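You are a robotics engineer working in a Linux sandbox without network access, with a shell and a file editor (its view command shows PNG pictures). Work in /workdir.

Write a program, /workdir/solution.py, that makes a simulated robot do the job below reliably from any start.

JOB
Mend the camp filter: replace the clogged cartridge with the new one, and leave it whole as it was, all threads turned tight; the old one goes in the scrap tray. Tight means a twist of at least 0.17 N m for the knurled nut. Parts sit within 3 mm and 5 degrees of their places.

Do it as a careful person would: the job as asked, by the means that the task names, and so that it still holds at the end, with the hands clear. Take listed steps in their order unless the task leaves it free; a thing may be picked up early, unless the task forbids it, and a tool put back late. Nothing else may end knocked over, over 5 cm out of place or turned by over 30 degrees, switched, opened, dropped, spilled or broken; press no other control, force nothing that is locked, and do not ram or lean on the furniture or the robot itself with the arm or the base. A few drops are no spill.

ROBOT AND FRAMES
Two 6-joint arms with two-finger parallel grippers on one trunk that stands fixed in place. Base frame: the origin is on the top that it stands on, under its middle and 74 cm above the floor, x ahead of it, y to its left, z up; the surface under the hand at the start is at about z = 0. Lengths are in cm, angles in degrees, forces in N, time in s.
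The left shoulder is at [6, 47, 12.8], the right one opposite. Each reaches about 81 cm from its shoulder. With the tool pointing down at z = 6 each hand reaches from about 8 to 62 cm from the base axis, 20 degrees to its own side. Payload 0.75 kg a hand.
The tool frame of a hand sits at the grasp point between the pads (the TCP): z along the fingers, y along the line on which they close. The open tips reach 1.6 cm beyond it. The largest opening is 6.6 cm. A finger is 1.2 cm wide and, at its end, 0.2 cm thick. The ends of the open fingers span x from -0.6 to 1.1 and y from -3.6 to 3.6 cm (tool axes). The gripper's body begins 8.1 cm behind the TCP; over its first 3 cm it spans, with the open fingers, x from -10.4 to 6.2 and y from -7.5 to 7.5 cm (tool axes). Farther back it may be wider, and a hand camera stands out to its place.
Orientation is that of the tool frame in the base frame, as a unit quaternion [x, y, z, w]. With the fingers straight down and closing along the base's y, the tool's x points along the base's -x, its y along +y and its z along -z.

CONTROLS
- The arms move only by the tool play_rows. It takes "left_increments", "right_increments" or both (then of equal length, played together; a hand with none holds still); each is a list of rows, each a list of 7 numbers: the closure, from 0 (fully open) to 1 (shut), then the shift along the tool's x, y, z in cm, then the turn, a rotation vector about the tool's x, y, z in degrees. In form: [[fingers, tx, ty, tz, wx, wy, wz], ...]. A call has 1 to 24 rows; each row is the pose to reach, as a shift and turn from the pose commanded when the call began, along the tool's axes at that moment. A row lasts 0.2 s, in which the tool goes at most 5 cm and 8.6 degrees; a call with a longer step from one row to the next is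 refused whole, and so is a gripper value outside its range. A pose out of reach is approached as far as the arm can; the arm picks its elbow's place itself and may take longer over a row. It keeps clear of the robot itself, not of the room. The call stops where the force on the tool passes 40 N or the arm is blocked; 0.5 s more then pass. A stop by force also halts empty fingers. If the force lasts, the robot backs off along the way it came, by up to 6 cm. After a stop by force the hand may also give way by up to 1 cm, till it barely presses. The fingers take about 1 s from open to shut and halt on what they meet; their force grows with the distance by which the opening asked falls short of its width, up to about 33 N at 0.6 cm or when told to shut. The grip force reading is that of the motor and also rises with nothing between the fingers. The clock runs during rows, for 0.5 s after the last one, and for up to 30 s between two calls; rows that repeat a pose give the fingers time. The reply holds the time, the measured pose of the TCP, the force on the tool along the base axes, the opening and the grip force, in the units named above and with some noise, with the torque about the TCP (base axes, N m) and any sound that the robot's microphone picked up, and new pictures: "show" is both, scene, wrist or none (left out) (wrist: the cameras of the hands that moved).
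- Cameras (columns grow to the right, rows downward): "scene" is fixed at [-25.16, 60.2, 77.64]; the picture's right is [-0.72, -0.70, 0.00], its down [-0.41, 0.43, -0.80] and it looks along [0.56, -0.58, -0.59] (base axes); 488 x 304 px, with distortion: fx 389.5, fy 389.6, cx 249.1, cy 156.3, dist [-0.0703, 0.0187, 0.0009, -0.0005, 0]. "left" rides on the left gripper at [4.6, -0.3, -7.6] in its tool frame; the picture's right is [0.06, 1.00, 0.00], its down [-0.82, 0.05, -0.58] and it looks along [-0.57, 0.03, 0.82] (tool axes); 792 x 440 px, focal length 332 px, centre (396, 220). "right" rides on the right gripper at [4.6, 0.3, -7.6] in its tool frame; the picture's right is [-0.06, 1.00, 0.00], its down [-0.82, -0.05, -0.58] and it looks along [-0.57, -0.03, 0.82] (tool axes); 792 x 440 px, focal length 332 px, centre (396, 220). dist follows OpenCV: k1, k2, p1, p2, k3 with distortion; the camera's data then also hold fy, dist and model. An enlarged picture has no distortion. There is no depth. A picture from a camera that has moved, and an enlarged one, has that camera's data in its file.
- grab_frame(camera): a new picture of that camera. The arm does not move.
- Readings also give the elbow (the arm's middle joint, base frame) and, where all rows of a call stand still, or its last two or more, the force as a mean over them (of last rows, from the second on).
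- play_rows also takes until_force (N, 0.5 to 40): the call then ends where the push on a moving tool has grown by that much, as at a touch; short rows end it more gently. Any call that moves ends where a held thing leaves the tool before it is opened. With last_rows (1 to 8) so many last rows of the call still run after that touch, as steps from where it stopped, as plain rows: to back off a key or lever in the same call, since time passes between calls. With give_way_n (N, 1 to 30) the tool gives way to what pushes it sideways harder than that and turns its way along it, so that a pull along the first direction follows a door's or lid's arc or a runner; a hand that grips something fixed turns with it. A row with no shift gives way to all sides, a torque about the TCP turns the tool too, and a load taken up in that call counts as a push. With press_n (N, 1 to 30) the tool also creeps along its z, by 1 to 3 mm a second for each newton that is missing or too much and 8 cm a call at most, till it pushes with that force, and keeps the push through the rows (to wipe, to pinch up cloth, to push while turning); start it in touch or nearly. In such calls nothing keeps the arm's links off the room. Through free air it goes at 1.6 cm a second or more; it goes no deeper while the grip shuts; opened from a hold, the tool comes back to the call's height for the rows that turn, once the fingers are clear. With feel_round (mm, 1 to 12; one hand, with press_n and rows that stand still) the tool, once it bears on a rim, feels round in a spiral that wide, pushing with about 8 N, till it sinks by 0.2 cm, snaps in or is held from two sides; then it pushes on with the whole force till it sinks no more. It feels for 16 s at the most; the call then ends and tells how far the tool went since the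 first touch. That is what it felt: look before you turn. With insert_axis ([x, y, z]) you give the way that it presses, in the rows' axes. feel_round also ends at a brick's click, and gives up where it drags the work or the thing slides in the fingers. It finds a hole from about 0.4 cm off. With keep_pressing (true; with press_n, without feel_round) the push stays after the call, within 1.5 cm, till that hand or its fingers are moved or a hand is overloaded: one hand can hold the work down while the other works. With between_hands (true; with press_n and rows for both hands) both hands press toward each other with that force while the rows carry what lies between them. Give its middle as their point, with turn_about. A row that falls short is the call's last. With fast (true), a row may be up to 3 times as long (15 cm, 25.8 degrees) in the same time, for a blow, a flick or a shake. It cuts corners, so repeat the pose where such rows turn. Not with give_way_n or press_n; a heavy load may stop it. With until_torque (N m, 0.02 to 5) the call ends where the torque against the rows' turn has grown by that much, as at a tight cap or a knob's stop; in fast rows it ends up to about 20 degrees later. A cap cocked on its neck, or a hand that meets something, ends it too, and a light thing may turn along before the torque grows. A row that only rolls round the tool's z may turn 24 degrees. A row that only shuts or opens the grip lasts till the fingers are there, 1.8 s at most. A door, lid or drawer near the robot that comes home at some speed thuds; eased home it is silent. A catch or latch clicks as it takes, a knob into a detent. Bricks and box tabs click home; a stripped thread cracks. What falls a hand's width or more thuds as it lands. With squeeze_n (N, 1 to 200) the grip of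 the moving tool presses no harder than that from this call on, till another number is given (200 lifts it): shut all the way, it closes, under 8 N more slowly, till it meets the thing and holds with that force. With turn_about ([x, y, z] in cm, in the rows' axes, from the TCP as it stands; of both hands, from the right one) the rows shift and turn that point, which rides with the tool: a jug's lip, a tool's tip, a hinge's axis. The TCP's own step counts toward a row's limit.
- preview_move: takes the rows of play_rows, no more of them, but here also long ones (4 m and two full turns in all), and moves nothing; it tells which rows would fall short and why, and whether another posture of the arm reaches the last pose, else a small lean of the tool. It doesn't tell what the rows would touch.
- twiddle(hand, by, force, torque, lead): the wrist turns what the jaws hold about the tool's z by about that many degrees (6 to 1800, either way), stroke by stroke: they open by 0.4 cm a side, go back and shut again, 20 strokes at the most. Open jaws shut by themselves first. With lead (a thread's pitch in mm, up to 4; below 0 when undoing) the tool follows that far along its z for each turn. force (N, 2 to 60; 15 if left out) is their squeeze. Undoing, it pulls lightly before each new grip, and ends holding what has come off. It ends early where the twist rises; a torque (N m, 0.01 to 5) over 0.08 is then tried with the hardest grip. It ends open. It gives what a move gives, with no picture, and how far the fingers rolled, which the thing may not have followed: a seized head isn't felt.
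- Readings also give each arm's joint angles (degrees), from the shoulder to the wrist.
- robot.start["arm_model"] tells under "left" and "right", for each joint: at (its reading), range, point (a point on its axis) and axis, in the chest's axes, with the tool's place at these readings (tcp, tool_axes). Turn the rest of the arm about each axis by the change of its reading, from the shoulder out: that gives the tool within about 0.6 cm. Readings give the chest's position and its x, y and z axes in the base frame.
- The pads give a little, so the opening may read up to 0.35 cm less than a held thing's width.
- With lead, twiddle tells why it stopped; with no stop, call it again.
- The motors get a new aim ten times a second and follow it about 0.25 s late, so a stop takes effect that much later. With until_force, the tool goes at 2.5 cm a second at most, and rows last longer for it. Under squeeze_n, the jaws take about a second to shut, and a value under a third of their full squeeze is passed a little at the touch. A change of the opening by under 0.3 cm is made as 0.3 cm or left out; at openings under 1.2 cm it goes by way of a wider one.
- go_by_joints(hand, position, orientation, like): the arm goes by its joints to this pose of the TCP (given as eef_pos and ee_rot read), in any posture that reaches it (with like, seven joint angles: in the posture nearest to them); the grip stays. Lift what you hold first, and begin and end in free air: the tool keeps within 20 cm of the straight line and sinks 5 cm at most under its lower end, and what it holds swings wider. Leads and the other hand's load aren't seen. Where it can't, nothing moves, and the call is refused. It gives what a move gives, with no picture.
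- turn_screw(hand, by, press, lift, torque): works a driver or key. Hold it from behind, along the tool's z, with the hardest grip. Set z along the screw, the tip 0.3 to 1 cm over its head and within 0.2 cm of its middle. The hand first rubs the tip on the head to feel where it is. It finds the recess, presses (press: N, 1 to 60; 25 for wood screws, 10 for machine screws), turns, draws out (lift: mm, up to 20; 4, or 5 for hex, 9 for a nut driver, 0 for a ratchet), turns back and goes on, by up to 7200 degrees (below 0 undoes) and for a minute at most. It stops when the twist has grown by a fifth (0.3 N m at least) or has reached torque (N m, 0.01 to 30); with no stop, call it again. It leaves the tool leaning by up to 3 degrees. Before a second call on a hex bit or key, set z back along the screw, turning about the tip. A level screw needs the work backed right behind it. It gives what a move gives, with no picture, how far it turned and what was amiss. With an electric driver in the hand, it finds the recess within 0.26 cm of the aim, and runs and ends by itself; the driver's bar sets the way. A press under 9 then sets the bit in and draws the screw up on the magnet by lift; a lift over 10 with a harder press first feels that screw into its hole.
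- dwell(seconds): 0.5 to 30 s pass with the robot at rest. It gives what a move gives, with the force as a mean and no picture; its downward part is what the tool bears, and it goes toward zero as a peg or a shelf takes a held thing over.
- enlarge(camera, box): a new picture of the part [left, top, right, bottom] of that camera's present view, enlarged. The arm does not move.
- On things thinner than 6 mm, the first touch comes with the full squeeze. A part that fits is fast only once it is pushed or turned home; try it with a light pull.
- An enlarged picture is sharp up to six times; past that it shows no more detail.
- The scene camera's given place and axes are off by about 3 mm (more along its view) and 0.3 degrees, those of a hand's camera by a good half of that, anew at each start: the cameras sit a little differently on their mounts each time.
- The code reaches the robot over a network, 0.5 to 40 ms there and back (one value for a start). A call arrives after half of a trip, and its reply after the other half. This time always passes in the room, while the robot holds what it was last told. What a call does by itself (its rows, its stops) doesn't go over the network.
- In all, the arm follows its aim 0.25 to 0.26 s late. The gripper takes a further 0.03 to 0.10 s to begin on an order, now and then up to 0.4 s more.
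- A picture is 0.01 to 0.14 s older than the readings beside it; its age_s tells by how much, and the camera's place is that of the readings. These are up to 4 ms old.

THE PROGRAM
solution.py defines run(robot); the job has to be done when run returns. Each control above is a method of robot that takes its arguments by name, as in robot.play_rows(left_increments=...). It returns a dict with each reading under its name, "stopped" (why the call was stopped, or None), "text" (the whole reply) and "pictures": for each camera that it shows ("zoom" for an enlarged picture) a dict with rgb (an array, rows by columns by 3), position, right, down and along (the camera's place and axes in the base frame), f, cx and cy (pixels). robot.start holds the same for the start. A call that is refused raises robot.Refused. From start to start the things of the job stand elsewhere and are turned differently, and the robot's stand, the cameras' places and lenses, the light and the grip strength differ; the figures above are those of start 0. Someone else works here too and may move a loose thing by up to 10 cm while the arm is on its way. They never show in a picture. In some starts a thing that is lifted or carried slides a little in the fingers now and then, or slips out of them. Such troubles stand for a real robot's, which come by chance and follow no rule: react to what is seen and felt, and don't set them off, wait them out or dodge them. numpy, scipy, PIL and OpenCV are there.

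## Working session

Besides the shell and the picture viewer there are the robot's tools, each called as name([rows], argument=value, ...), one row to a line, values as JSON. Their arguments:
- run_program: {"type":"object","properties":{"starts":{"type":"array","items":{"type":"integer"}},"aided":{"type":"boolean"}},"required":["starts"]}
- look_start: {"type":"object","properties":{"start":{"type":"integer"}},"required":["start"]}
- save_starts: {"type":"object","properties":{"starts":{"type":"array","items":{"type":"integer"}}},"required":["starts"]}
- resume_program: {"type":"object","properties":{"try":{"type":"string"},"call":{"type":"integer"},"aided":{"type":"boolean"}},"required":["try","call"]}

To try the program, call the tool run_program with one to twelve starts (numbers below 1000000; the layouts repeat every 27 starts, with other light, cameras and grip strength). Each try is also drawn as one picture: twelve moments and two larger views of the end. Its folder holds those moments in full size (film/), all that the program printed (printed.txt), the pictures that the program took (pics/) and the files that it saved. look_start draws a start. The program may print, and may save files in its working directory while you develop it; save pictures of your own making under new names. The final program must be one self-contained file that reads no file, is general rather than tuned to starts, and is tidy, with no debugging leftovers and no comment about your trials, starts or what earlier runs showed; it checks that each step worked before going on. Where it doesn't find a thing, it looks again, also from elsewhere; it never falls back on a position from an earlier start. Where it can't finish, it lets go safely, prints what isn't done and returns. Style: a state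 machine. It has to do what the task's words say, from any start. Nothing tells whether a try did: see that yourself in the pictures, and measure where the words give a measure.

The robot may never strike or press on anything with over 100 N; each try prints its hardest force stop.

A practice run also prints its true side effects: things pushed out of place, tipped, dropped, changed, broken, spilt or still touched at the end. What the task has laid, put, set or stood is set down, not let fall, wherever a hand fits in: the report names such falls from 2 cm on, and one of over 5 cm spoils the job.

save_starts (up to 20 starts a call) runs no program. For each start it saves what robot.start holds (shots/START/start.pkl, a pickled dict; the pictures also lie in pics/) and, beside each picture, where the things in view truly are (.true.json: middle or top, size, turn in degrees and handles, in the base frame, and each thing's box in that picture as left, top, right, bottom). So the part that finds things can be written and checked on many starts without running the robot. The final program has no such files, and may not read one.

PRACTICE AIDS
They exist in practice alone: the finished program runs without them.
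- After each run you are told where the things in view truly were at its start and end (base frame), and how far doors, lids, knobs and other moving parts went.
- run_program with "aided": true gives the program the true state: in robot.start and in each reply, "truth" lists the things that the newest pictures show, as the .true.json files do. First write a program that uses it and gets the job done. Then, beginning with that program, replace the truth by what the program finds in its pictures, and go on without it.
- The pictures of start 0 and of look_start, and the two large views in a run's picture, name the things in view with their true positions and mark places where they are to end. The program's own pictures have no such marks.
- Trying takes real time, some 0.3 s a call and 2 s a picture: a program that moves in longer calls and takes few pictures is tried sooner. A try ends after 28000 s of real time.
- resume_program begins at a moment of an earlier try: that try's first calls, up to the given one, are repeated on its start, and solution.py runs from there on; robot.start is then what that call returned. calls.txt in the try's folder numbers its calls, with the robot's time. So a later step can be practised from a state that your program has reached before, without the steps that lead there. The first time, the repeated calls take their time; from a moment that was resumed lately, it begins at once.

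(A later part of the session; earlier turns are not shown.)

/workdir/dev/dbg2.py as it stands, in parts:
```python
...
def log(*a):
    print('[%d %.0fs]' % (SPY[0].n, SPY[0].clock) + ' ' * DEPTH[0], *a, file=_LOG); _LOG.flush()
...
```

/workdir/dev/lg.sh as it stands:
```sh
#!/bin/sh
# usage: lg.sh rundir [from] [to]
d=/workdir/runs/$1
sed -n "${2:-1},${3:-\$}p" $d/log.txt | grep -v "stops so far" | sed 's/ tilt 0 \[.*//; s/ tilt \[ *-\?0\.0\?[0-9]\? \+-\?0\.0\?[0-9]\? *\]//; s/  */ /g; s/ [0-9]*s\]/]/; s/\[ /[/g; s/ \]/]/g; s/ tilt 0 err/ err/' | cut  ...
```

run_program(starts=[0,1,2,4,5,11,12,14,16,20,21,26], aided=true)

```text
start 0: the program ran to its end; ended at 1050 s after 834 calls; force stops 0; side effects: wf nut1 on the floor; picture: runs/039_start0/film.png
truly, at the start (base frame, cm): new cartridge middle [27.3, -34.5, 4.3], turned -44.0 degrees; carbon block middle [22.0, -10.0, 13.2], turned -90.0 degrees; strainer disc middle [22.0, -10.0, 14.5], turned -90.0 degrees; filter dome middle [22.0, -10.0, 10.0], turned -90.0 degrees; yoke bar middle [22.0, -10.0, 17.5], turned -90.0 degrees; knurled nut middle [22.0, -4.8, 18.8], turned -90.0 degrees; knurled nut middle [22.0, -15.2, 18.8], turned -90.0 degrees; clogged cartridge middle [22.0, -10.0, 8.1], turned -90.0 degrees; scrap top [23.0, 17.0, 0.4], turned -90.0 degrees; filter base middle [22.0, -10.0, 9.4], turned -90.0 degrees; scrap tray middle [23.0, 17.0, 1.3], turned -90.0 degrees
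truly, at the end (base frame, cm): new cartridge middle [21.8, -10.0, 8.1], turned -21.0 degrees; carbon block middle [21.8, -10.1, 13.2], turned -90.0 degrees; strainer disc middle [21.8, -10.0, 14.5], turned -90.0 degrees; filter dome middle [21.8, -10.0, 10.0], turned -90.0 degrees; yoke bar middle [21.9, -9.9, 17.5], turned 91.0 degrees; knurled nut middle [41.8, 8.3, 1.1], turned 42.0 degrees; knurled nut middle [59.5, -81.6, -72.9], turned 136.0 degrees; clogged cartridge middle [23.3, 17.2, 4.7], turned -28.0 degrees; scrap top [23.0, 17.0, 0.4], turned -90.0 degrees; scrap tray middle [23.0, 17.0, 1.3], turned -90.0 degrees
Setback: dev drop
Setback: dev drop
Setback: dev drop
Setback: the near nut is nowhere to be seen
Setback: the near nut is nowhere to be seen
Setback: the near nut is nowhere to be seen
Not done: the near nut is not on the filter
Not done: the far nut is not on the filter
calls 834 clock 1050.0

start 1: the program ran to its end; ended at 1321 s after 1003 calls; force stops 0; side effects: none; picture: runs/039_start1/film.png
truly, at the start (base frame, cm): new cartridge middle [30.4, -37.2, 4.3], turned 25.0 degrees; carbon block middle [22.0, -10.0, 13.2], turned -90.0 degrees; strainer disc middle [22.0, -10.0, 14.5], turned -90.0 degrees; filter dome middle [22.0, -10.0, 10.0], turned -90.0 degrees; yoke bar middle [22.0, -10.0, 17.5], turned -90.0 degrees; knurled nut middle [22.0, -4.8, 18.8], turned -90.0 degrees; knurled nut middle [22.0, -15.2, 18.8], turned -90.0 degrees; clogged cartridge middle [22.0, -10.0, 8.1], turned -90.0 degrees; scrap top [23.0, 17.0, 0.4], turned -90.0 degrees; filter base middle [22.0, -10.0, 9.4], turned -90.0 degrees; filter leaflet middle [46.9, 18.0, 13.3], turned -72.0 degrees; scrap tray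 middle [23.0, 17.0, 1.3], turned -90.0 degrees
truly, at the end (base frame, cm): new cartridge middle [21.9, -9.9, 8.1], turned 57.0 degrees; seal ring middle [21.8, -9.9, 11.2], turned -93.0 degrees; carbon block middle [21.8, -9.9, 13.2], turned -93.0 degrees; strainer disc middle [21.8, -9.9, 14.5], turned -92.0 degrees; filter dome middle [21.8, -9.8, 10.0], turned -94.0 degrees; yoke bar middle [21.8, -9.8, 17.5], turned -93.0 degrees; knurled nut middle [21.6, -15.0, 18.8], turned -48.0 degrees; knurled nut middle [22.1, -4.6, 18.9], turned -1.0 degrees; clogged cartridge middle [23.0, 17.0, 4.7], turned -49.0 degrees; scrap top [23.0, 16.9, 0.4], turned -90.0 degrees; filter leaflet middle [46.9, 18.0, 13.3], turned -72.0 degrees; scrap tray middle [23.0, 16.9, 1.3], turned -90.0 degrees
Setback: dev drop
Setback: the right arm was stopped: stopped in row 5 (right hand): the held thing left the tool; the commanded pose is now the measured one
Setback: dev drop
Setback: dev drop
calls 1003 clock 1321.4

start 2: the program ran to its end; ended at 946 s after 755 calls; force stops 0; side effects: wf bowl on the floor; wf base was pushed out of place; picture: runs/039_start2/film.png
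truly, at the start (base frame, cm): new cartridge middle [32.2, -15.5, 4.3], turned -122.0 degrees; seal ring middle [32.0, 5.0, 11.2], turned -90.0 degrees; carbon block middle [32.0, 5.0, 13.2], turned -90.0 degrees; strainer disc middle [32.0, 5.0, 14.5], turned -90.0 degrees; filter dome middle [32.0, 5.0, 10.0], turned -90.0 degrees; yoke bar middle [32.0, 5.0, 17.5], turned -90.0 degrees; knurled nut middle [32.0, 10.2, 18.8], turned -90.0 degrees; knurled nut middle [32.0, -0.2, 18.8], turned -90.0 degrees; clogged cartridge middle [32.0, 5.0, 8.1], turned -90.0 degrees; scrap top [33.0, 32.0, 0.4], turned -90.0 degrees; scrap tray middle [33.0, 32.0, 1.3], turned -90.0 degrees; filter base middle [32.0, 5.0, 9.4], turned -90.0 degrees; filter leaflet middle [57.4, 27.6, 13.3], turned -84.0 degrees
truly, at the end (base frame, cm): new cartridge middle [31.8, -11.0, 8.1], turned -104.0 degrees; carbon block middle [31.9, -11.0, 13.2], turned -100.0 degrees; strainer disc middle [31.9, -11.0, 14.5], turned -100.0 degrees; yoke bar middle [44.7, -29.1, 0.5], turned -156.0 degrees; knurled nut middle [26.4, -29.9, 1.1], turned -129.0 degrees; knurled nut middle [15.3, -4.3, 0.9], turned -31.0 degrees; clogged cartridge middle [32.8, 32.1, 4.7], turned -46.0 degrees; scrap top [33.0, 32.0, 0.4], turned -90.0 degrees; scrap tray middle [33.0, 32.0, 1.3], turned -90.0 degrees; filter leaflet middle [57.4, 27.6, 13.3], turned -84.0 degrees
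Setback: dev drop
Setback: dev drop
Setback: dev drop
Setback: the dome is nowhere to be seen
Setback: the dome is nowhere to be seen
Setback: the dome is nowhere to be seen
Not done: the dome is not on the filter
Not done: the yoke is not on the filter
Not done: the near nut is not on the filter
Not done: the far nut is not on the filter
calls 755 clock 946.5

start 4: the program ran to its end; ended at 1391 s after 1077 calls; force stops 0; side effects: none; picture: runs/039_start4/film.png
truly, at the start (base frame, cm): new cartridge middle [15.3, -13.3, 4.3], turned -98.0 degrees; carbon block middle [22.0, 5.0, 13.2], turned -90.0 degrees; strainer disc middle [22.0, 5.0, 14.5], turned -90.0 degrees; filter dome middle [22.0, 5.0, 10.0], turned -90.0 degrees; yoke bar middle [22.0, 5.0, 17.5], turned -90.0 degrees; knurled nut middle [22.0, 10.2, 18.8], turned -90.0 degrees; knurled nut middle [22.0, -0.2, 18.8], turned -90.0 degrees; clogged cartridge middle [22.0, 5.0, 8.1], turned -90.0 degrees; scrap top [23.0, 32.0, 0.4], turned -90.0 degrees; filter leaflet middle [48.8, 31.4, 13.3], turned -84.0 degrees; scrap tray middle [23.0, 32.0, 1.3], turned -90.0 degrees; filter base middle [22.0, 5.0, 9.4], turned -90.0 degrees
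truly, at the end (base frame, cm): new cartridge middle [23.1, 4.5, 8.1], turned -53.0 degrees; carbon block middle [23.2, 4.4, 13.2], turned -90.0 degrees; strainer disc middle [23.2, 4.4, 14.5], turned -90.0 degrees; filter dome middle [23.1, 4.6, 10.0], turned 60.0 degrees; yoke bar middle [23.2, 4.5, 17.5], turned -91.0 degrees; knurled nut middle [23.2, 9.7, 18.9], turned 122.0 degrees; knurled nut middle [23.0, -0.7, 18.8], turned 97.0 degrees; clogged cartridge middle [22.9, 32.3, 4.7], turned -94.0 degrees; scrap top [23.0, 32.0, 0.4], turned -90.0 degrees; filter leaflet middle [48.8, 31.4, 13.3], turned -84.0 degrees; scrap tray middle [23.0, 32.0, 1.3], turned -90.0 degrees
Setback: dev drop
Setback: dev drop
Setback: dev drop
calls 1077 clock 1391.1

start 5: the program ran to its end; ended at 1204 s after 941 calls; force stops 1, the hardest at 40 N; side effects: none; picture: runs/039_start5/film.png
truly, at the start (base frame, cm): new cartridge middle [39.6, -26.6, 4.3], turned 10.0 degrees; carbon block middle [37.0, -10.0, 13.2], turned -90.0 degrees; strainer disc middle [37.0, -10.0, 14.5], turned -90.0 degrees; filter dome middle [37.0, -10.0, 10.0], turned -90.0 degrees; yoke bar middle [37.0, -10.0, 17.5], turned -90.0 degrees; knurled nut middle [37.0, -4.8, 18.8], turned -90.0 degrees; knurled nut middle [37.0, -15.2, 18.8], turned -90.0 degrees; clogged cartridge middle [37.0, -10.0, 8.1], turned -90.0 degrees; scrap top [38.0, 17.0, 0.4], turned -90.0 degrees; filter base middle [37.0, -10.0, 9.4], turned -90.0 degrees; scrap tray middle [38.0, 17.0, 1.3], turned -90.0 degrees
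truly, at the end (base frame, cm): new cartridge middle [36.8, -10.6, 8.1], turned 15.0 degrees; seal ring middle [36.8, -10.6, 11.2], turned -91.0 degrees; carbon block middle [36.7, -10.5, 13.2], turned -91.0 degrees; strainer disc middle [36.8, -10.5, 14.5], turned -91.0 degrees; filter dome middle [36.8, -10.5, 10.0], turned -101.0 degrees; yoke bar middle [36.7, -10.6, 17.5], turned -91.0 degrees; knurled nut middle [36.8, -5.4, 18.9], turned 136.0 degrees; knurled nut middle [36.7, -15.8, 18.8], turned 59.0 degrees; clogged cartridge middle [37.9, 16.8, 4.7], turned -169.0 degrees; scrap top [38.0, 17.0, 0.4], turned -90.0 degrees; scrap tray middle [38.0, 17.0, 1.3], turned -90.0 degrees
Setback: dev drop
Setback: dev drop
Setback: dev drop
Setback: the right arm was stopped: stopped in row 5 (right hand): the force on the tool passed its limit at 40 N (the readings are from after the stop); the commanded pose is now the measured one
calls 941 clock 1203.6

start 11: the program ran to its end; ended at 1228 s after 944 calls; force stops 0; side effects: none; picture: runs/039_start11/film.png
truly, at the start (base frame, cm): new cartridge middle [14.2, -32.4, 4.3], turned -56.0 degrees; carbon block middle [22.0, -5.0, 13.2], turned -90.0 degrees; strainer disc middle [22.0, -5.0, 14.5], turned -90.0 degrees; filter dome middle [22.0, -5.0, 10.0], turned -90.0 degrees; yoke bar middle [22.0, -5.0, 17.5], turned -90.0 degrees; knurled nut middle [22.0, 0.2, 18.8], turned -90.0 degrees; knurled nut middle [22.0, -10.2, 18.8], turned -90.0 degrees; clogged cartridge middle [22.0, -5.0, 8.1], turned -90.0 degrees; scrap top [23.0, 22.0, 0.4], turned -90.0 degrees; filter base middle [22.0, -5.0, 9.4], turned -90.0 degrees; scrap tray middle [23.0, 22.0, 1.3],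 turned -90.0 degrees; filter leaflet middle [48.7, 14.3, 13.3], turned -81.0 degrees
truly, at the end (base frame, cm): new cartridge middle [22.2, -5.1, 8.1], turned 11.0 degrees; seal ring middle [22.2, -5.2, 11.2], turned -168.0 degrees; carbon block middle [22.2, -5.2, 13.2], turned -91.0 degrees; strainer disc middle [22.2, -5.2, 14.5], turned -91.0 degrees; filter dome middle [22.1, -5.2, 10.0], turned -92.0 degrees; yoke bar middle [22.2, -5.1, 17.5], turned -90.0 degrees; knurled nut middle [22.1, 0.1, 18.9], turned 150.0 degrees; knurled nut middle [22.1, -10.3, 18.8], turned 98.0 degrees; clogged cartridge middle [22.9, 22.2, 4.7], turned -151.0 degrees; scrap top [23.0, 22.0, 0.4], turned -90.0 degrees; scrap tray middle [23.0, 22.0, 1.3], turned -90.0 degrees
Setback: dev drop
Setback: dev drop
Setback: dev drop
calls 944 clock 1227.5

start 12: the program ran to its end; ended at 852 s after 674 calls; force stops 0; side effects: wf base was pushed out of place; picture: runs/039_start12/film.png
truly, at the start (base frame, cm): new cartridge middle [37.7, -22.7, 4.3], turned 168.0 degrees; carbon block middle [37.0, -5.0, 13.2], turned -90.0 degrees; strainer disc middle [37.0, -5.0, 14.5], turned -90.0 degrees; filter dome middle [37.0, -5.0, 10.0], turned -90.0 degrees; yoke bar middle [37.0, -5.0, 17.5], turned -90.0 degrees; knurled nut middle [37.0, 0.2, 18.8], turned -90.0 degrees; knurled nut middle [37.0, -10.2, 18.8], turned -90.0 degrees; clogged cartridge middle [37.0, -5.0, 8.1], turned -90.0 degrees; scrap top [38.0, 22.0, 0.4], turned -90.0 degrees; filter base middle [37.0, -5.0, 9.4], turned -90.0 degrees; scrap tray middle [38.0, 22.0, 1.3], turned -90.0 degrees
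truly, at the end (base frame, cm): new cartridge middle [37.3, -15.0, 8.1], turned -89.0 degrees; seal ring middle [37.3, -14.9, 11.2], turned -98.0 degrees; carbon block middle [37.2, -15.0, 13.2], turned -93.0 degrees; strainer disc middle [37.3, -14.9, 14.5], turned -93.0 degrees; filter dome middle [23.7, -44.1, 3.0], turned 33.0 degrees; yoke bar middle [49.1, -43.7, 0.5], turned -174.0 degrees; knurled nut middle [37.7, -31.7, 1.1], turned -16.0 degrees; knurled nut middle [21.1, -19.6, 0.9], turned -3.0 degrees; clogged cartridge middle [37.7, 22.0, 4.7], turned -40.0 degrees; scrap top [38.0, 22.0, 0.4], turned -90.0 degrees; scrap tray middle [38.0, 22.0, 1.3], turned -90.0 degrees; filter base middle [37.3, -14.9, 9.4], turned -93.0 degrees
Setback: dev drop
Setback: the seal ring is not under the hand
Setback: dev drop
Setback: there is no room for the hand at the dome
Setback: there is no room for the hand at the dome
Setback: there is no room for the hand at the dome
Setback: there is no room for the hand at the dome
Not done: the dome is not on the filter
Not done: the yoke is not on the filter
Not done: the near nut is not on the filter
Not done: the far nut is not on the filter
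calls 674 clock 852.5

start 14: the program ran to its end; ended at 669 s after 544 calls; force stops 0; side effects: none; picture: runs/039_start14/film.png
truly, at the start (base frame, cm): new cartridge middle [31.7, -35.2, 4.3], turned 155.0 degrees; carbon block middle [37.0, -15.0, 13.2], turned -90.0 degrees; strainer disc middle [37.0, -15.0, 14.5], turned -90.0 degrees; filter dome middle [37.0, -15.0, 10.0], turned -90.0 degrees; yoke bar middle [37.0, -15.0, 17.5], turned -90.0 degrees; knurled nut middle [37.0, -9.8, 18.8], turned -90.0 degrees; knurled nut middle [37.0, -20.2, 18.8], turned -90.0 degrees; clogged cartridge middle [37.0, -15.0, 8.1], turned -90.0 degrees; scrap top [38.0, 12.0, 0.4], turned -90.0 degrees; filter base middle [37.0, -15.0, 9.4], turned -90.0 degrees
truly, at the end (base frame, cm): new cartridge middle [37.0, -15.0, 8.1], turned 112.0 degrees; seal ring middle [28.9, -18.3, 0.4], turned -105.0 degrees; carbon block middle [34.2, -48.6, 1.6], turned -149.0 degrees; strainer disc middle [34.3, -48.6, 2.9], turned -149.0 degrees; filter dome middle [32.5, -31.0, 2.9], turned 82.0 degrees; yoke bar middle [48.2, -34.6, 0.5], turned -164.0 degrees; knurled nut middle [19.7, -5.4, 0.9], turned 6.0 degrees; knurled nut middle [21.0, -16.8, 0.9], turned 21.0 degrees; clogged cartridge middle [37.9, 12.2, 4.7], turned -98.0 degrees; scrap top [38.0, 12.0, 0.4], turned -90.0 degrees; filter base middle [37.0, -15.0, 9.4], turned -90.0 degrees
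Setback: the filter is not where it was
Setback: dev drop
Setback: dev drop
Setback: dev drop
Setback: there is no room for the hand at the seal ring
Setback: there is no room for the hand at the seal ring
Setback: there is no room for the hand at the seal ring
Not done: the seal ring is not on the filter
Not done: the carbon block is not on the filter
Not done: the dome is not on the filter
Not done: the yoke is not on the filter
Not done: the near nut is not on the filter
Not done: the far nut is not on the filter
calls 544 clock 668.8

start 16: the program ran to its end; ended at 1251 s after 999 calls; force stops 0; side effects: none; picture: runs/039_start16/film.png
truly, at the start (base frame, cm): new cartridge middle [9.1, -29.6, 4.3], turned 118.0 degrees; carbon block middle [27.0, -15.0, 13.2], turned -90.0 degrees; strainer disc middle [27.0, -15.0, 14.5], turned -90.0 degrees; filter dome middle [27.0, -15.0, 10.0], turned -90.0 degrees; yoke bar middle [27.0, -15.0, 17.5], turned -90.0 degrees; knurled nut middle [27.0, -9.8, 18.8], turned -90.0 degrees; knurled nut middle [27.0, -20.2, 18.8], turned -90.0 degrees; clogged cartridge middle [27.0, -15.0, 8.1], turned -90.0 degrees; scrap top [28.0, 12.0, 0.4], turned -90.0 degrees; filter base middle [27.0, -15.0, 9.4], turned -90.0 degrees
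truly, at the end (base frame, cm): new cartridge middle [27.0, -15.1, 8.1], turned 87.0 degrees; carbon block middle [27.0, -15.1, 13.2], turned -91.0 degrees; strainer disc middle [27.0, -15.0, 14.5], turned -91.0 degrees; filter dome middle [27.0, -15.1, 10.0], turned -160.0 degrees; yoke bar middle [27.1, -15.0, 17.5], turned -90.0 degrees; knurled nut middle [27.0, -9.9, 18.9], turned -175.0 degrees; knurled nut middle [27.0, -20.3, 18.8], turned 71.0 degrees; clogged cartridge middle [28.0, 12.1, 4.7], turned -47.0 degrees; scrap top [28.0, 12.0, 0.4], turned -90.0 degrees; filter base middle [27.0, -15.1, 9.4], turned -90.0 degrees
Setback: dev drop
Setback: the seal ring is not under the hand
Setback: dev drop
Setback: dev drop
calls 999 clock 1251.0

start 20: the program ran to its end; ended at 1055 s after 859 calls; force stops 0; side effects: wf base was pushed out of place; picture: runs/039_start20/film.png
truly, at the start (base frame, cm): new cartridge middle [48.8, -18.1, 4.3], turned -131.0 degrees; seal ring middle [37.0, 5.0, 11.2], turned -90.0 degrees; carbon block middle [37.0, 5.0, 13.2], turned -90.0 degrees; strainer disc middle [37.0, 5.0, 14.5], turned -90.0 degrees; filter dome middle [37.0, 5.0, 10.0], turned -90.0 degrees; yoke bar middle [37.0, 5.0, 17.5], turned -90.0 degrees; knurled nut middle [37.0, 10.2, 18.8], turned -90.0 degrees; knurled nut middle [37.0, -0.2, 18.8], turned -90.0 degrees; clogged cartridge middle [37.0, 5.0, 8.1], turned -90.0 degrees; scrap top [38.0, 32.0, 0.4], turned -90.0 degrees; filter base middle [37.0, 5.0, 9.4], turned -90.0 degrees; scrap tray middle [38.0, 32.0, 1.3], turned -90.0 degrees; filter leaflet middle [56.7, 28.3, 13.3], turned -95.0 degrees
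truly, at the end (base frame, cm): new cartridge middle [36.8, -14.0, 8.1], turned 124.0 degrees; seal ring middle [36.8, -14.0, 11.2], turned -115.0 degrees; carbon block middle [36.8, -13.9, 13.2], turned -21.0 degrees; strainer disc middle [36.8, -14.0, 14.5], turned -22.0 degrees; filter dome middle [36.7, -14.0, 10.0], turned -98.0 degrees; yoke bar middle [43.3, -32.4, 0.5], turned -144.0 degrees; knurled nut middle [33.1, -34.7, 0.9], turned -47.0 degrees; knurled nut middle [20.6, -20.9, 0.9], turned -4.0 degrees; clogged cartridge middle [37.6, 32.1, 4.7], turned -39.0 degrees; scrap top [38.0, 32.0, 0.4], turned -90.0 degrees; scrap tray middle [38.0, 32.0, 1.3], turned -90.0 degrees; filter leaflet middle [56.7, 28.3, 13.3], turned -95.0 degrees
Setback: dev drop
Setback: dev drop
Setback: dev drop
Setback: the yoke is not under the hand
Setback: the yoke is nowhere to be seen
Setback: the yoke is nowhere to be seen
Setback: the yoke is nowhere to be seen
Not done: the yoke is not on the filter
Not done: the near nut is not on the filter
Not done: the far nut is not on the filter
calls 859 clock 1054.7

start 21: the program ran to its end; ended at 1327 s after 1016 calls; force stops 0; side effects: none; picture: runs/039_start21/film.png
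truly, at the start (base frame, cm): new cartridge middle [14.8, -7.4, 4.3], turned -96.0 degrees; carbon block middle [27.0, 5.0, 13.2], turned -90.0 degrees; strainer disc middle [27.0, 5.0, 14.5], turned -90.0 degrees; filter dome middle [27.0, 5.0, 10.0], turned -90.0 degrees; yoke bar middle [27.0, 5.0, 17.5], turned -90.0 degrees; knurled nut middle [27.0, 10.2, 18.8], turned -90.0 degrees; knurled nut middle [27.0, -0.2, 18.8], turned -90.0 degrees; clogged cartridge middle [27.0, 5.0, 8.1], turned -90.0 degrees; scrap top [28.0, 32.0, 0.4], turned -90.0 degrees; filter leaflet middle [50.0, 31.9, 13.3], turned -86.0 degrees; scrap tray middle [28.0, 32.0, 1.3], turned -90.0 degrees; filter base middle [27.0, 5.0, 9.4], turned -90.0 degrees
truly, at the end (base frame, cm): new cartridge middle [28.4, 4.1, 8.1], turned -28.0 degrees; seal ring middle [28.4, 4.2, 11.2], turned -83.0 degrees; carbon block middle [28.5, 4.2, 13.2], turned -91.0 degrees; strainer disc middle [28.5, 4.2, 14.5], turned -91.0 degrees; filter dome middle [28.5, 4.1, 10.0], turned -92.0 degrees; yoke bar middle [28.5, 4.2, 17.5], turned -91.0 degrees; knurled nut middle [28.6, 9.4, 18.9], turned 163.0 degrees; knurled nut middle [28.3, -1.0, 18.8], turned 66.0 degrees; clogged cartridge middle [27.9, 32.3, 4.7], turned 38.0 degrees; scrap top [28.0, 32.0, 0.4], turned -90.0 degrees; filter leaflet middle [50.0, 31.9, 13.3], turned -86.0 degrees; scrap tray middle [28.0, 32.0, 1.3], turned -90.0 degrees
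Setback: dev drop
Setback: dev drop
Setback: dev drop
calls 1016 clock 1326.7

start 26: the program ran to its end; ended at 1257 s after 981 calls; force stops 0; side effects: none; picture: runs/039_start26/film.png
truly, at the start (base frame, cm): new cartridge middle [24.1, -17.2, 4.3], turned 161.0 degrees; carbon block middle [37.0, -10.0, 13.2], turned -90.0 degrees; strainer disc middle [37.0, -10.0, 14.5], turned -90.0 degrees; filter dome middle [37.0, -10.0, 10.0], turned -90.0 degrees; yoke bar middle [37.0, -10.0, 17.5], turned -90.0 degrees; knurled nut middle [37.0, -4.8, 18.8], turned -90.0 degrees; knurled nut middle [37.0, -15.2, 18.8], turned -90.0 degrees; clogged cartridge middle [37.0, -10.0, 8.1], turned -90.0 degrees; scrap top [38.0, 17.0, 0.4], turned -90.0 degrees; filter base middle [37.0, -10.0, 9.4], turned -90.0 degrees; scrap tray middle [38.0, 17.0, 1.3], turned -90.0 degrees
truly, at the end (base frame, cm): new cartridge middle [37.1, -10.8, 8.1], turned 159.0 degrees; seal ring middle [37.0, -10.8, 11.2], turned -91.0 degrees; carbon block middle [37.1, -10.9, 13.2], turned -129.0 degrees; strainer disc middle [37.2, -10.9, 14.5], turned -129.0 degrees; filter dome middle [37.1, -10.8, 10.0], turned -92.0 degrees; yoke bar middle [37.1, -10.7, 17.5], turned -91.0 degrees; knurled nut middle [37.2, -5.6, 18.9], turned 28.0 degrees; knurled nut middle [37.0, -16.0, 18.8], turned 64.0 degrees; clogged cartridge middle [37.8, 16.9, 4.7], turned -57.0 degrees; scrap top [38.0, 17.0, 0.4], turned -90.0 degrees; scrap tray middle [38.0, 17.0, 1.3], turned -90.0 degrees
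Setback: dev drop
Setback: dev drop
Setback: dev drop
calls 981 clock 1257.2
```

```bash
cd /workdir; for s in 0 1 2 4 5 11 12 14 16 20 21 26; do echo "== $s"; grep -h "DROPPED\|TROUBLE" runs/039_start$s/log.txt | cut -c1-230; done
```

```text
== 0
[208 298s]  DROPPED far nut sweep at [ 29.06 -10.1   21.  ] filter [ 23.24 -10.13] [([41.8, 8.3, 1.1], 90), ([38.6, -18.4, 0.9], 0)]
[208 298s] !! TROUBLE dev drop follow2 < sweep < travel < set_down < park < take_apart
[552 725s]  DROPPED yoke sweep at [ 38.51 -20.14  20.98] filter [23.13 -9.99] [([29.7, -28.0, 0.5], 0)]
[552 725s] !! TROUBLE dev drop follow2 < sweep < travel < hold_over < fit < put_together
[678 878s]   DROPPED near nut rise at [ 44.99 -26.08  13.48] filter [ 23.12 -10.02] [([41.8, 8.3, 1.1], 90), ([59.5, -81.6, -72.9], 90)]
[678 878s] !! TROUBLE dev drop follow2 < move < rise < pick < put_right < take < start_nuts
[726 931s] !! TROUBLE the near nut is nowhere to be seen find < recover
[775 983s] !! TROUBLE the near nut is nowhere to be seen find < recover
[824 1037s] !! TROUBLE the near nut is nowhere to be seen find < recover
== 1
[371 510s]  DROPPED new cartridge rise at [ 30.51 -36.96   5.21] filter [21.96 -9.67] [([30.4, -37.1, 4.3], 0)]
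[371 510s] !! TROUBLE dev drop follow2 < move < rise < pick < take < put_together
[550 721s] !! TROUBLE the right arm was stopped: stopped in row 5 (right hand): the held thing left the tool; the commanded pose is now the measured one play < follow < follow < follow2 < move < rise < pick < take < put_together
[595 773s]  DROPPED yoke sweep at [ 39.76 -22.18  20.91] filter [21.96 -9.76] [([41.0, -24.4, 0.5], 0)]
[595 773s] !! TROUBLE dev drop follow2 < sweep < travel < hold_over < fit < put_together
[637 820s]  DROPPED yoke sweep at [ 33.47 -15.32  20.79] filter [21.98 -9.81] [([33.5, -15.5, 0.5], 0)]
[637 820s] !! TROUBLE dev drop follow2 < sweep < travel < hold_over < fit < put_together
== 2
[294 400s]  DROPPED dome rise at [ 33.13 -11.02  18.71] filter [ 33.23 -11.06] [([31.8, -11.0, 10.0], 0)]
[294 400s] !! TROUBLE dev drop follow2 < move < rise < pick < take < take_apart
[374 500s]  DROPPED seal ring rise at [ 33.09 -11.    14.95] filter [ 33.24 -11.02] [([31.9, -11.0, 11.2], 0)]
[374 500s] !! TROUBLE dev drop follow2 < move < rise < pick < take < take_apart
[588 751s]  DROPPED dome sweep at [ 42.63 -38.74  20.84] filter [ 33.28 -10.98] [([68.1, -69.6, -71.0], 90)]
[588 751s] !! TROUBLE dev drop follow2 < sweep < travel < hold_over < fit < put_together
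[642 814s] !! TROUBLE the dome is nowhere to be seen find < recover
[694 874s] !! TROUBLE the dome is nowhere to be seen find < recover
[745 934s] !! TROUBLE the dome is nowhere to be seen find < recover
== 4
[297 412s]  DROPPED dome sweep at [ 49.11 -39.3   21.26] filter [22.18 -6.11] [([45.8, -51.2, 3.0], 90)]
[297 412s] !! TROUBLE dev drop follow2 < sweep < travel < set_down < park < take_apart
[482 635s]  DROPPED seal ring sweep at [ 21.6  -20.12  21.15] filter [22.08 -6.04] [([23.0, -22.0, 0.4], 0)]
[482 635s] !! TROUBLE dev drop follow2 < sweep < travel < hold_over < fit < put_together
[651 840s]    DROPPED dome sweep at [ 52.18 -49.12  23.95] filter [22.04 -6.07] [([53.9, -39.0, 3.0], 90)]
[651 840s] !! TROUBLE dev drop follow2 < sweep < travel < set_down < park < put_right < take < put_together
== 5
[65 74s]  DROPPED new cartridge rise at [ 39.18 -26.75  13.66] filter [ 36.75 -10.08] [([39.5, -26.6, 4.3], 0)]
[65 74s] !! TROUBLE dev drop follow2 < move < rise < pick < take < make_room
[296 400s]  DROPPED yoke sweep at [ 46.34 -31.9   20.98] filter [ 36.89 -13.86] [([46.4, -31.9, 0.5], 0)]
[296 400s] !! TROUBLE dev drop follow2 < sweep < travel < set_down < park < take_apart
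[432 573s]  DROPPED clogged cartridge rise at [16.14  3.11 17.96] filter [ 36.88 -13.91] [([16.2, 3.0, 4.3], 0)]
[432 573s] !! TROUBLE dev drop follow2 < move < rise < pick < take < scrap_old
[724 919s] !! TROUBLE the right arm was stopped: stopped in row 5 (right hand): the force on the tool passed its limit at 40 N (the readings are from after the stop); the commanded pose is now the measured one play < follow < foll
== 11
[268 376s]  DROPPED dome rise at [22.15 -4.98 20.18] filter [22.33 -5.02] [([22.0, -5.0, 10.0], 0)]
[268 376s] !! TROUBLE dev drop follow2 < move < rise < pick < take < take_apart
[434 588s]  DROPPED new cartridge sweep at [ 39.45 -18.7   20.81] filter [22.29 -4.99] [([39.3, -18.1, 4.3], 0)]
[434 588s] !! TROUBLE dev drop follow2 < sweep < travel < hold_over < fit < put_together
[512 677s]  DROPPED seal ring sweep at [ 35.89 -50.29  21.  ] filter [22.26 -4.93] [([33.3, -52.9, 0.4], 0)]
[512 677s] !! TROUBLE dev drop follow2 < sweep < travel < hold_over < fit < put_together
== 12
[301 425s]  DROPPED dome sweep at [ 40.15 -44.62  20.98] filter [ 38.3 -14.8] [([23.7, -44.1, 3.0], 90)]
[301 425s] !! TROUBLE dev drop follow2 < sweep < travel < set_down < park < take_apart
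[479 639s] !! TROUBLE the seal ring is not under the hand close_on < pick < take < put_together
[517 684s]  DROPPED seal ring rise at [ 44.55 -53.62  17.75] filter [ 38.22 -14.8 ] [([43.5, -55.5, 0.4], 0)]
[517 684s] !! TROUBLE dev drop follow2 < move < rise < pick < take < put_together
[611 786s] !! TROUBLE there is no room for the hand at the dome put_right < take < put_together
[629 805s] !! TROUBLE there is no room for the hand at the dome put_right < take < put_together
[647 824s] !! TROUBLE there is no room for the hand at the dome put_right < take < put_together
[664 841s] !! TROUBLE there is no room for the hand at the dome put_right < take < put_together
== 14
[56 59s] !! TROUBLE the filter is not where it was look_at_filter < find_roll_axis < take_apart
[270 359s]  DROPPED dome sweep at [ 42.48 -30.52  20.85] filter [ 36.85 -15.15] [([32.5, -31.0, 3.0], 90)]
[270 359s] !! TROUBLE dev drop follow2 < sweep < travel < set_down < park < take_apart
[338 436s]  DROPPED seal ring sweep at [ 30.36 -14.56  20.88] filter [ 36.85 -15.16] []
[338 436s] !! TROUBLE dev drop follow2 < sweep < travel < set_down < park < take_apart
[470 593s]    DROPPED seal ring sweep at [ 23.82 -15.29  21.03] filter [ 36.85 -15.15] [([28.9, -18.3, 0.4], 180)]
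[470 593s] !! TROUBLE dev drop follow2 < sweep < travel < set_down < park < put_right < take < put_together
[499 624s] !! TROUBLE there is no room for the hand at the seal ring put_right < take < put_together
[517 641s] !! TROUBLE there is no room for the hand at the seal ring put_right < take < put_together
[535 658s] !! TROUBLE there is no room for the hand at the seal ring put_right < take < put_together
== 16
[67 75s]  DROPPED new cartridge sweep at [ 13.32 -26.18  20.86] filter [ 27.13 -14.8 ] [([13.4, -26.4, 4.3], 0)]
[67 75s] !! TROUBLE dev drop follow2 < sweep < travel < set_down < park < make_room
[429 556s] !! TROUBLE the seal ring is not under the hand close_on < pick < take < put_together
[494 636s]  DROPPED seal ring sweep at [ 38.37 -44.93  21.02] filter [ 27.22 -14.68] [([38.0, -44.9, 0.4], 0)]
[494 636s] !! TROUBLE dev drop follow2 < sweep < travel < hold_over < fit < put_together
[615 774s]  DROPPED dome sweep at [ 39.94 -35.61  20.8 ] filter [ 27.26 -14.69] [([37.5, -45.4, 3.0], 90)]
[615 774s] !! TROUBLE dev drop follow2 < sweep < travel < hold_over < fit < put_together
== 20
[321 443s]  DROPPED carbon block rise at [ 37.38 -14.06  14.63] filter [ 37.36 -14.07] [([36.9, -14.0, 13.2], 0)]
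[321 443s] !! TROUBLE dev drop follow2 < move < rise < pick < take < take_apart
[377 510s]  DROPPED seal ring sweep at [ 21.28 -14.92  21.1 ] filter [ 37.35 -14.05] [([20.7, -15.0, 0.4], 0)]
[377 510s] !! TROUBLE dev drop follow2 < sweep < travel < set_down < park < take_apart
[547 711s]  DROPPED carbon block sweep at [ 46.56 -28.3   20.88] filter [ 37.36 -14.01] [([46.0, -27.9, 1.6], 0)]
[547 711s] !! TROUBLE dev drop follow2 < sweep < travel < hold_over < fit < put_together
[648 822s] !! TROUBLE the yoke is not under the hand close_on < pick < take < put_together
[717 897s] !! TROUBLE the yoke is nowhere to be seen find < take < put_together
[783 969s] !! TROUBLE the yoke is nowhere to be seen find < take < put_together
[849 1042s] !! TROUBLE the yoke is nowhere to be seen find < take < put_together
== 21
[298 415s]  DROPPED dome rise at [28.11 -8.31 16.99] filter [28.07 -8.23] [([27.5, -8.2, 10.0], 0)]
[298 415s] !! TROUBLE dev drop follow2 < move < rise < pick < take < take_apart
[428 586s]  DROPPED clogged cartridge sweep at [22.54 20.48 20.79] filter [28.1  -8.22] [([17.4, 30.7, 2.1], 90)]
[428 586s] !! TROUBLE dev drop follow2 < sweep < travel < find < scrap_old
[589 799s]  DROPPED seal ring rise at [ 30.74 -38.2    9.44] filter [28.1 -8.2] [([30.1, -38.1, 0.4], 0)]
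[589 799s] !! TROUBLE dev drop follow2 < move < rise < pick < take < put_together
== 26
[230 316s]  DROPPED far nut sweep at [ 37.77 -32.64  21.  ] filter [ 37.19 -14.3 ] [([49.9, -45.3, 0.9], 0), ([22.4, -6.5, 0.9], 0)]
[230 316s] !! TROUBLE dev drop follow2 < sweep < travel < set_down < park < take_apart
[321 427s]  DROPPED carbon block rise at [ 37.15 -14.37  18.32] filter [ 37.17 -14.32] [([36.9, -14.4, 13.2], 0)]
[321 427s] !! TROUBLE dev drop follow2 < move < rise < pick < take < take_apart
[457 601s]  DROPPED new cartridge sweep at [ 26.32 -16.5   20.93] filter [ 37.17 -14.34] [([23.4, -23.5, 2.1], 90)]
[457 601s] !! TROUBLE dev drop follow2 < sweep < travel < hold_over < fit < put_together
```

```bash
cd /workdir; dev/lg.sh 039_start20 630 680 | cut -c1-220; echo; dev/lg.sh 039_start14 48 66 | cut -c1-240; echo; dev/lg.sh 039_start5 700 740 | cut -c1-260
```

```text
[107] roll -300 q6 -146.5 lag -1.0 twist -0.08 2.16 F [2.1, 3.0, 3.9]
[111] filter r True 218/0.76 F [36.98 -15.12] 89.0 err [-0.02 -0.12] -1.0
[112] settled [-0.08 0.05 -0.1] [0.12 0.24 0.44]
[113] shut 2.29 19.2 F [-4.7, -2.7, 1.0]
[114] roll -300 q6 -146.7 lag -0.5 twist -0.04 2.29 F [-6.7, -5.2, 0.5]
[118] filter r True 221/0.76 F [36.97 -15.09] 88.9 err [-0.03 -0.09] -1.1
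[119] settled [-0.05 -0.07 0.07] [-0.02 0.05 -0.03]
[120] shut 2.26 19.2 F [-0.5, -2.0, -5.6]
[121] roll -300 q6 -147.1 lag -0.3 twist -0.01 2.24 F [-0.9, -0.4, -2.8]
[125] filter r True 220/0.76 F [36.98 -15.08] 88.9 err [-0.02 -0.08] -1.1
[127] settled [0.05 0.05 -0.01] [0.1 -0.31 -0.07]
[128] shut 2.21 19.1 F [3.7, 3.9, 0.1]
[129] roll -300 q6 -147.1 lag -0.6 twist -0.03 2.18 F [0.1, 0.8, -0.6]
[133] filter r True 223/0.77 F [36.99 -15.09] 88.8 err [-0.01 -0.09] -1.2
[134] settled [-0.04 0.06 -0.05] [0.12 -0.2 -0.]
[135] shut 2.31 18.6 F [-4.9, -4.7, 0.5]
[136] roll -300 q6 -146.6 lag -0.8 twist 0.00 2.31 F [-6.0, -5.4, 0.6]
[137] nod -0.50 -> -0.49 z 21.27 F [6.9, 5.8, -1.3]
[139] set_down r near nut [20.9 -16.45 0.] 64.00
```

```bash
cd /workdir; cat dev/lg.sh; cat > dev/lc.sh <<'E'
#!/bin/sh
# lc.sh run fromcall tocall
awk -v a=$2 -v b=$3 '{n=substr($1,2)+0; if (n>=a && n<=b) print}' /workdir/runs/$1/log.txt | sed 's/ \[[-0-9. ]\{50,\}\]$//' | cut -c1-${W:-230}
E
chmod +x dev/lc.sh; dev/lc.sh 039_start20 635 690; echo; dev/lc.sh 039_start14 48 62; echo; W=330 dev/lc.sh 039_start5 700 730
```

```text
#!/bin/sh
# usage: lg.sh rundir [from] [to]
d=/workdir/runs/$1
sed -n "${2:-1},${3:-\$}p" $d/log.txt | grep -v "stops so far" | sed 's/ tilt 0 \[.*//; s/ tilt \[ *-\?0\.0\?[0-9]\? \+-\?0\.0\?[0-9]\? *\]//; s/  */ /g; s/ [0-9]*s\]/]/; s/\[ /[/g; s/ \]/]/g; s/ tilt 0 err/ err/' | cut -c1-150
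[635 808s]  nod 0.45 -> 0.02 z 14.65 F [-9.1, -9.6, 3.7]
[637 809s]  filter r True 297/0.85 F [ 37.31 -14.06] 83.1 err [ 0.41 -0.06] 0.1 tilt 0
[640 812s]  filter r True 203/0.93 F [ 37.3  -14.06] 83.1 err [ 0.4  -0.06] 0.1 tilt 0
[640 812s]  sees dome True 82/0.61 [-0.01  0.11  2.93] tilt [-0.02 -0.02] true [36.7, -14.0, 10.0] tilt 0 err [ 0.49 -0.07 -0.07]
[640 812s]  strainer shows True
[640 812s] == STATE put_together 21:59:18
[640 812s] take r yoke
[640 812s]  find r yoke
[644 817s]   sees yoke True 111/0.94 [ 47.43 -41.14  -0.43] tilt [-0.01 -0.  ] true [47.1, -41.0, 0.5] tilt 0 err [ 0.33 -0.14 -0.43] yaw err -0.2
[644 817s]  close_on r yoke 7.85 0.00
[648 822s]   sees yoke False 0/0.00 [ 47.43 -41.14  -0.43] tilt [-0.01 -0.  ] true [44.0, -33.8, 0.5] tilt 0 err [ 3.43 -7.34 -0.43] yaw err -26.2
[648 822s] !! TROUBLE the yoke is not under the hand close_on < pick < take < put_together
[648 822s] == STATE recover 21:59:24
[658 834s] view_filter
[660 836s]  filter r True 127/0.85 F [ 37.29 -14.05] 83.2 err [ 0.39 -0.05] 0.2 tilt 0
[660 836s] is_in_place dome
[664 840s]  filter r True 180/0.99 F [ 37.27 -14.08] 83.2 err [ 0.37 -0.08] 0.2 tilt 0
[664 840s]  sees dome True 73/0.70 [-0.03  0.14  2.96] tilt [-0.01 -0.  ] true [36.7, -14.0, 10.0] tilt 0 err [ 0.43 -0.09 -0.04]
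[664 840s] == STATE put_together 21:59:34
[664 840s] take r yoke
[664 840s]  find r yoke
[667 844s]   sees yoke False 0/0.00 [ 47.43 -41.14  -0.43] tilt [-0.01 -0.  ] true [43.3, -32.4, 0.5] tilt 0 err [ 4.13 -8.74 -0.43] yaw err -28.2
[667 844s]   spot yoke True as 0 35 [ 43.56 -32.55  -0.24] true [43.3, -32.4, 0.5] tilt 0 err [ 0.26 -0.15 -0.24] yaw err -0.6
[667 844s]   examine r yoke 
[670 845s]    spot yoke False as 0 35 [ 43.56 -32.55  -0.24] true [43.3, -32.4, 0.5] tilt 0 err [ 0.26 -0.15 -0.24] yaw err -0.6
[673 847s]    spot yoke False as 0 35 [ 43.56 -32.55  -0.24] true [43.3, -32.4, 0.5] tilt 0 err [ 0.26 -0.15 -0.24] yaw err -0.6
[676 849s]    spot yoke False as 0 35 [ 43.56 -32.55  -0.24] true [43.3, -32.4, 0.5] tilt 0 err [ 0.26 -0.15 -0.24] yaw err -0.6
[678 850s]   sees yoke False 0/0.00 [ 47.43 -41.14  -0.43] tilt [-0.01 -0.  ] true [43.3, -32.4, 0.5] tilt 0 err [ 4.13 -8.74 -0.43] yaw err -28.2
[678 850s]   spot yoke False as 0 8 [ 47.43 -41.14  -0.43] true [43.3, -32.4, 0.5] tilt 0 err [ 4.13 -8.74 -0.43] yaw err -28.2
[680 851s]   sees yoke False 0/0.00 [ 47.43 -41.14  -0.43] tilt [-0.01 -0.  ] true [43.3, -32.4, 0.5] tilt 0 err [ 4.13 -8.74 -0.43] yaw err -28.2
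[680 851s]   spot yoke False as 0 8 [ 47.43 -41.14  -0.43] true [43.3, -32.4, 0.5] tilt 0 err [ 4.13 -8.74 -0.43] yaw err -28.2
[682 853s]   sees yoke False 0/0.00 [ 47.43 -41.14  -0.43] tilt [-0.01 -0.  ] true [43.3, -32.4, 0.5] tilt 0 err [ 4.13 -8.74 -0.43] yaw err -28.2
[682 853s]   spot yoke True as 0 35 [ 40.61 -34.71  -0.01] true [43.3, -32.4, 0.5] tilt 0 err [-2.69 -2.31 -0.01] yaw err -0.6
[682 853s]   examine r yoke 
[685 855s]    spot yoke False as 0 35 [ 40.61 -34.71  -0.01] true [43.3, -32.4, 0.5] tilt 0 err [-2.69 -2.31 -0.01] yaw err -0.6
[688 857s]    spot yoke False as 0 35 [ 40.61 -34.71  -0.01] true [43.3, -32.4, 0.5] tilt 0 err [-2.69 -2.31 -0.01] yaw err -0.6

[51 55s] filter r True 307/0.90 F [ 36.88 -15.11] 89.4 err [-0.12 -0.11] -0.6 tilt 0
[54 57s] filter r True 341/0.88 F [ 36.88 -15.11] 89.4 err [-0.12 -0.11] -0.6 tilt 0
[56 59s] filter r False 209/0.53 F [ 36.88 -15.11] 89.4 err [-0.12 -0.11] -0.6 tilt 0
[56 59s] filter r False 215/0.54 F [ 36.88 -15.11] 89.4 err [-0.12 -0.11] -0.6 tilt 0
[56 59s] !! TROUBLE the filter is not where it was look_at_filter < find_roll_axis < take_apart
[56 59s] == STATE recover 21:46:22

[700 890s]   sees far nut True 46/1.00 [ 33.28 -34.99   0.13] tilt [ 0. -0.] true [33.5, -34.9, 0.9] tilt 0 err [-0.22 -0.09  0.08]
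[700 890s]  close_on r far nut 23.74 0.00
[704 894s]   sees far nut True 126/0.79 [ 33.3  -34.9    0.08] tilt [ 0. -0.] true [33.5, -34.9, 0.9] tilt 0 err [-0.2  -0.    0.03]
[706 895s]   sees far nut True 156/0.82 [ 33.29 -34.91   0.05] tilt [ 0. -0.] true [33.5, -34.9, 0.9] tilt 0 err [-0.21 -0.01 -0.  ]
[707 896s]   settled [0.05 0.02 0.  ] [0.03 0.01 0.11]
[708 898s]   shut 2.13 19.3 F [2.3, 1.3, 4.5]
[710 899s]  sees far nut True 105/0.81 [0.05 0.06 2.2 ] tilt [-0.2   0.02] true [33.5, -34.8, 1.9] tilt 0 err [-0.18 -0.02  0.03]
[711 901s] start_nut far nut
[712 901s]  sees far nut True 89/0.70 [0.04 0.07 2.2 ] tilt [-0.24 -0.08] true [33.4, -34.8, 21.7] tilt 0 err [-0.18 -0.06  0.08]
[715 908s]  filter r True 157/0.92 F [ 36.86 -14.03] 88.0 err [-0.14 -0.03] 0.0 tilt 0
[715 908s]  sees far nut True 82/0.65 [0.03 0.07 2.19] tilt [-0.49 -0.16] true [37.2, -8.7, 21.7] tilt 0 err [-0.17  0.   -0.03]
[715 908s]  line_up far nut 200.92 0.75 [0. 0. 0.]
[717 909s]   filter r True 164/0.93 F [ 36.88 -14.03] 88.1 err [-0.12 -0.03] 0.1 tilt 0
[717 909s]   sees far nut True 87/0.69 [0.03 0.07 2.2 ] tilt [-0.08 -0.52] true [37.2, -8.7, 20.3] tilt 1 err [-0.18  0.04  0.02]
[719 912s]   settled [-0.02 -0.04  0.07] [ 0.02 -0.1   0.  ]
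[720 912s]   filter r True 165/0.93 F [ 36.88 -14.02] 88.1 err [-0.12 -0.02] 0.1 tilt 0
[720 912s]   sees far nut True 89/0.70 [0.04 0.07 2.18] tilt [-0.45 -0.48] true [37.2, -8.8, 20.0] tilt 1 err [-0.18  0.    0.05]
[724 919s]    ROBOT: play_rows stopped in row 5 (right hand): the force on the tool passed its limit at 40 N (the readings are from after the stop); the commanded pose is now the measured one ['stopped in row 5 (right hand): the force on the tool passed its limit at 40 N (the readings are from after the stop); the commanded pose
[724 919s] !! TROUBLE the right arm was stopped: stopped in row 5 (right hand): the force on the tool passed its limit at 40 N (the readings are from after the stop); the commanded pose is now the measured one play < follow < follow < follow2 < nod < start_nut < start_nuts
[724 919s] == STATE recover 22:01:03
```

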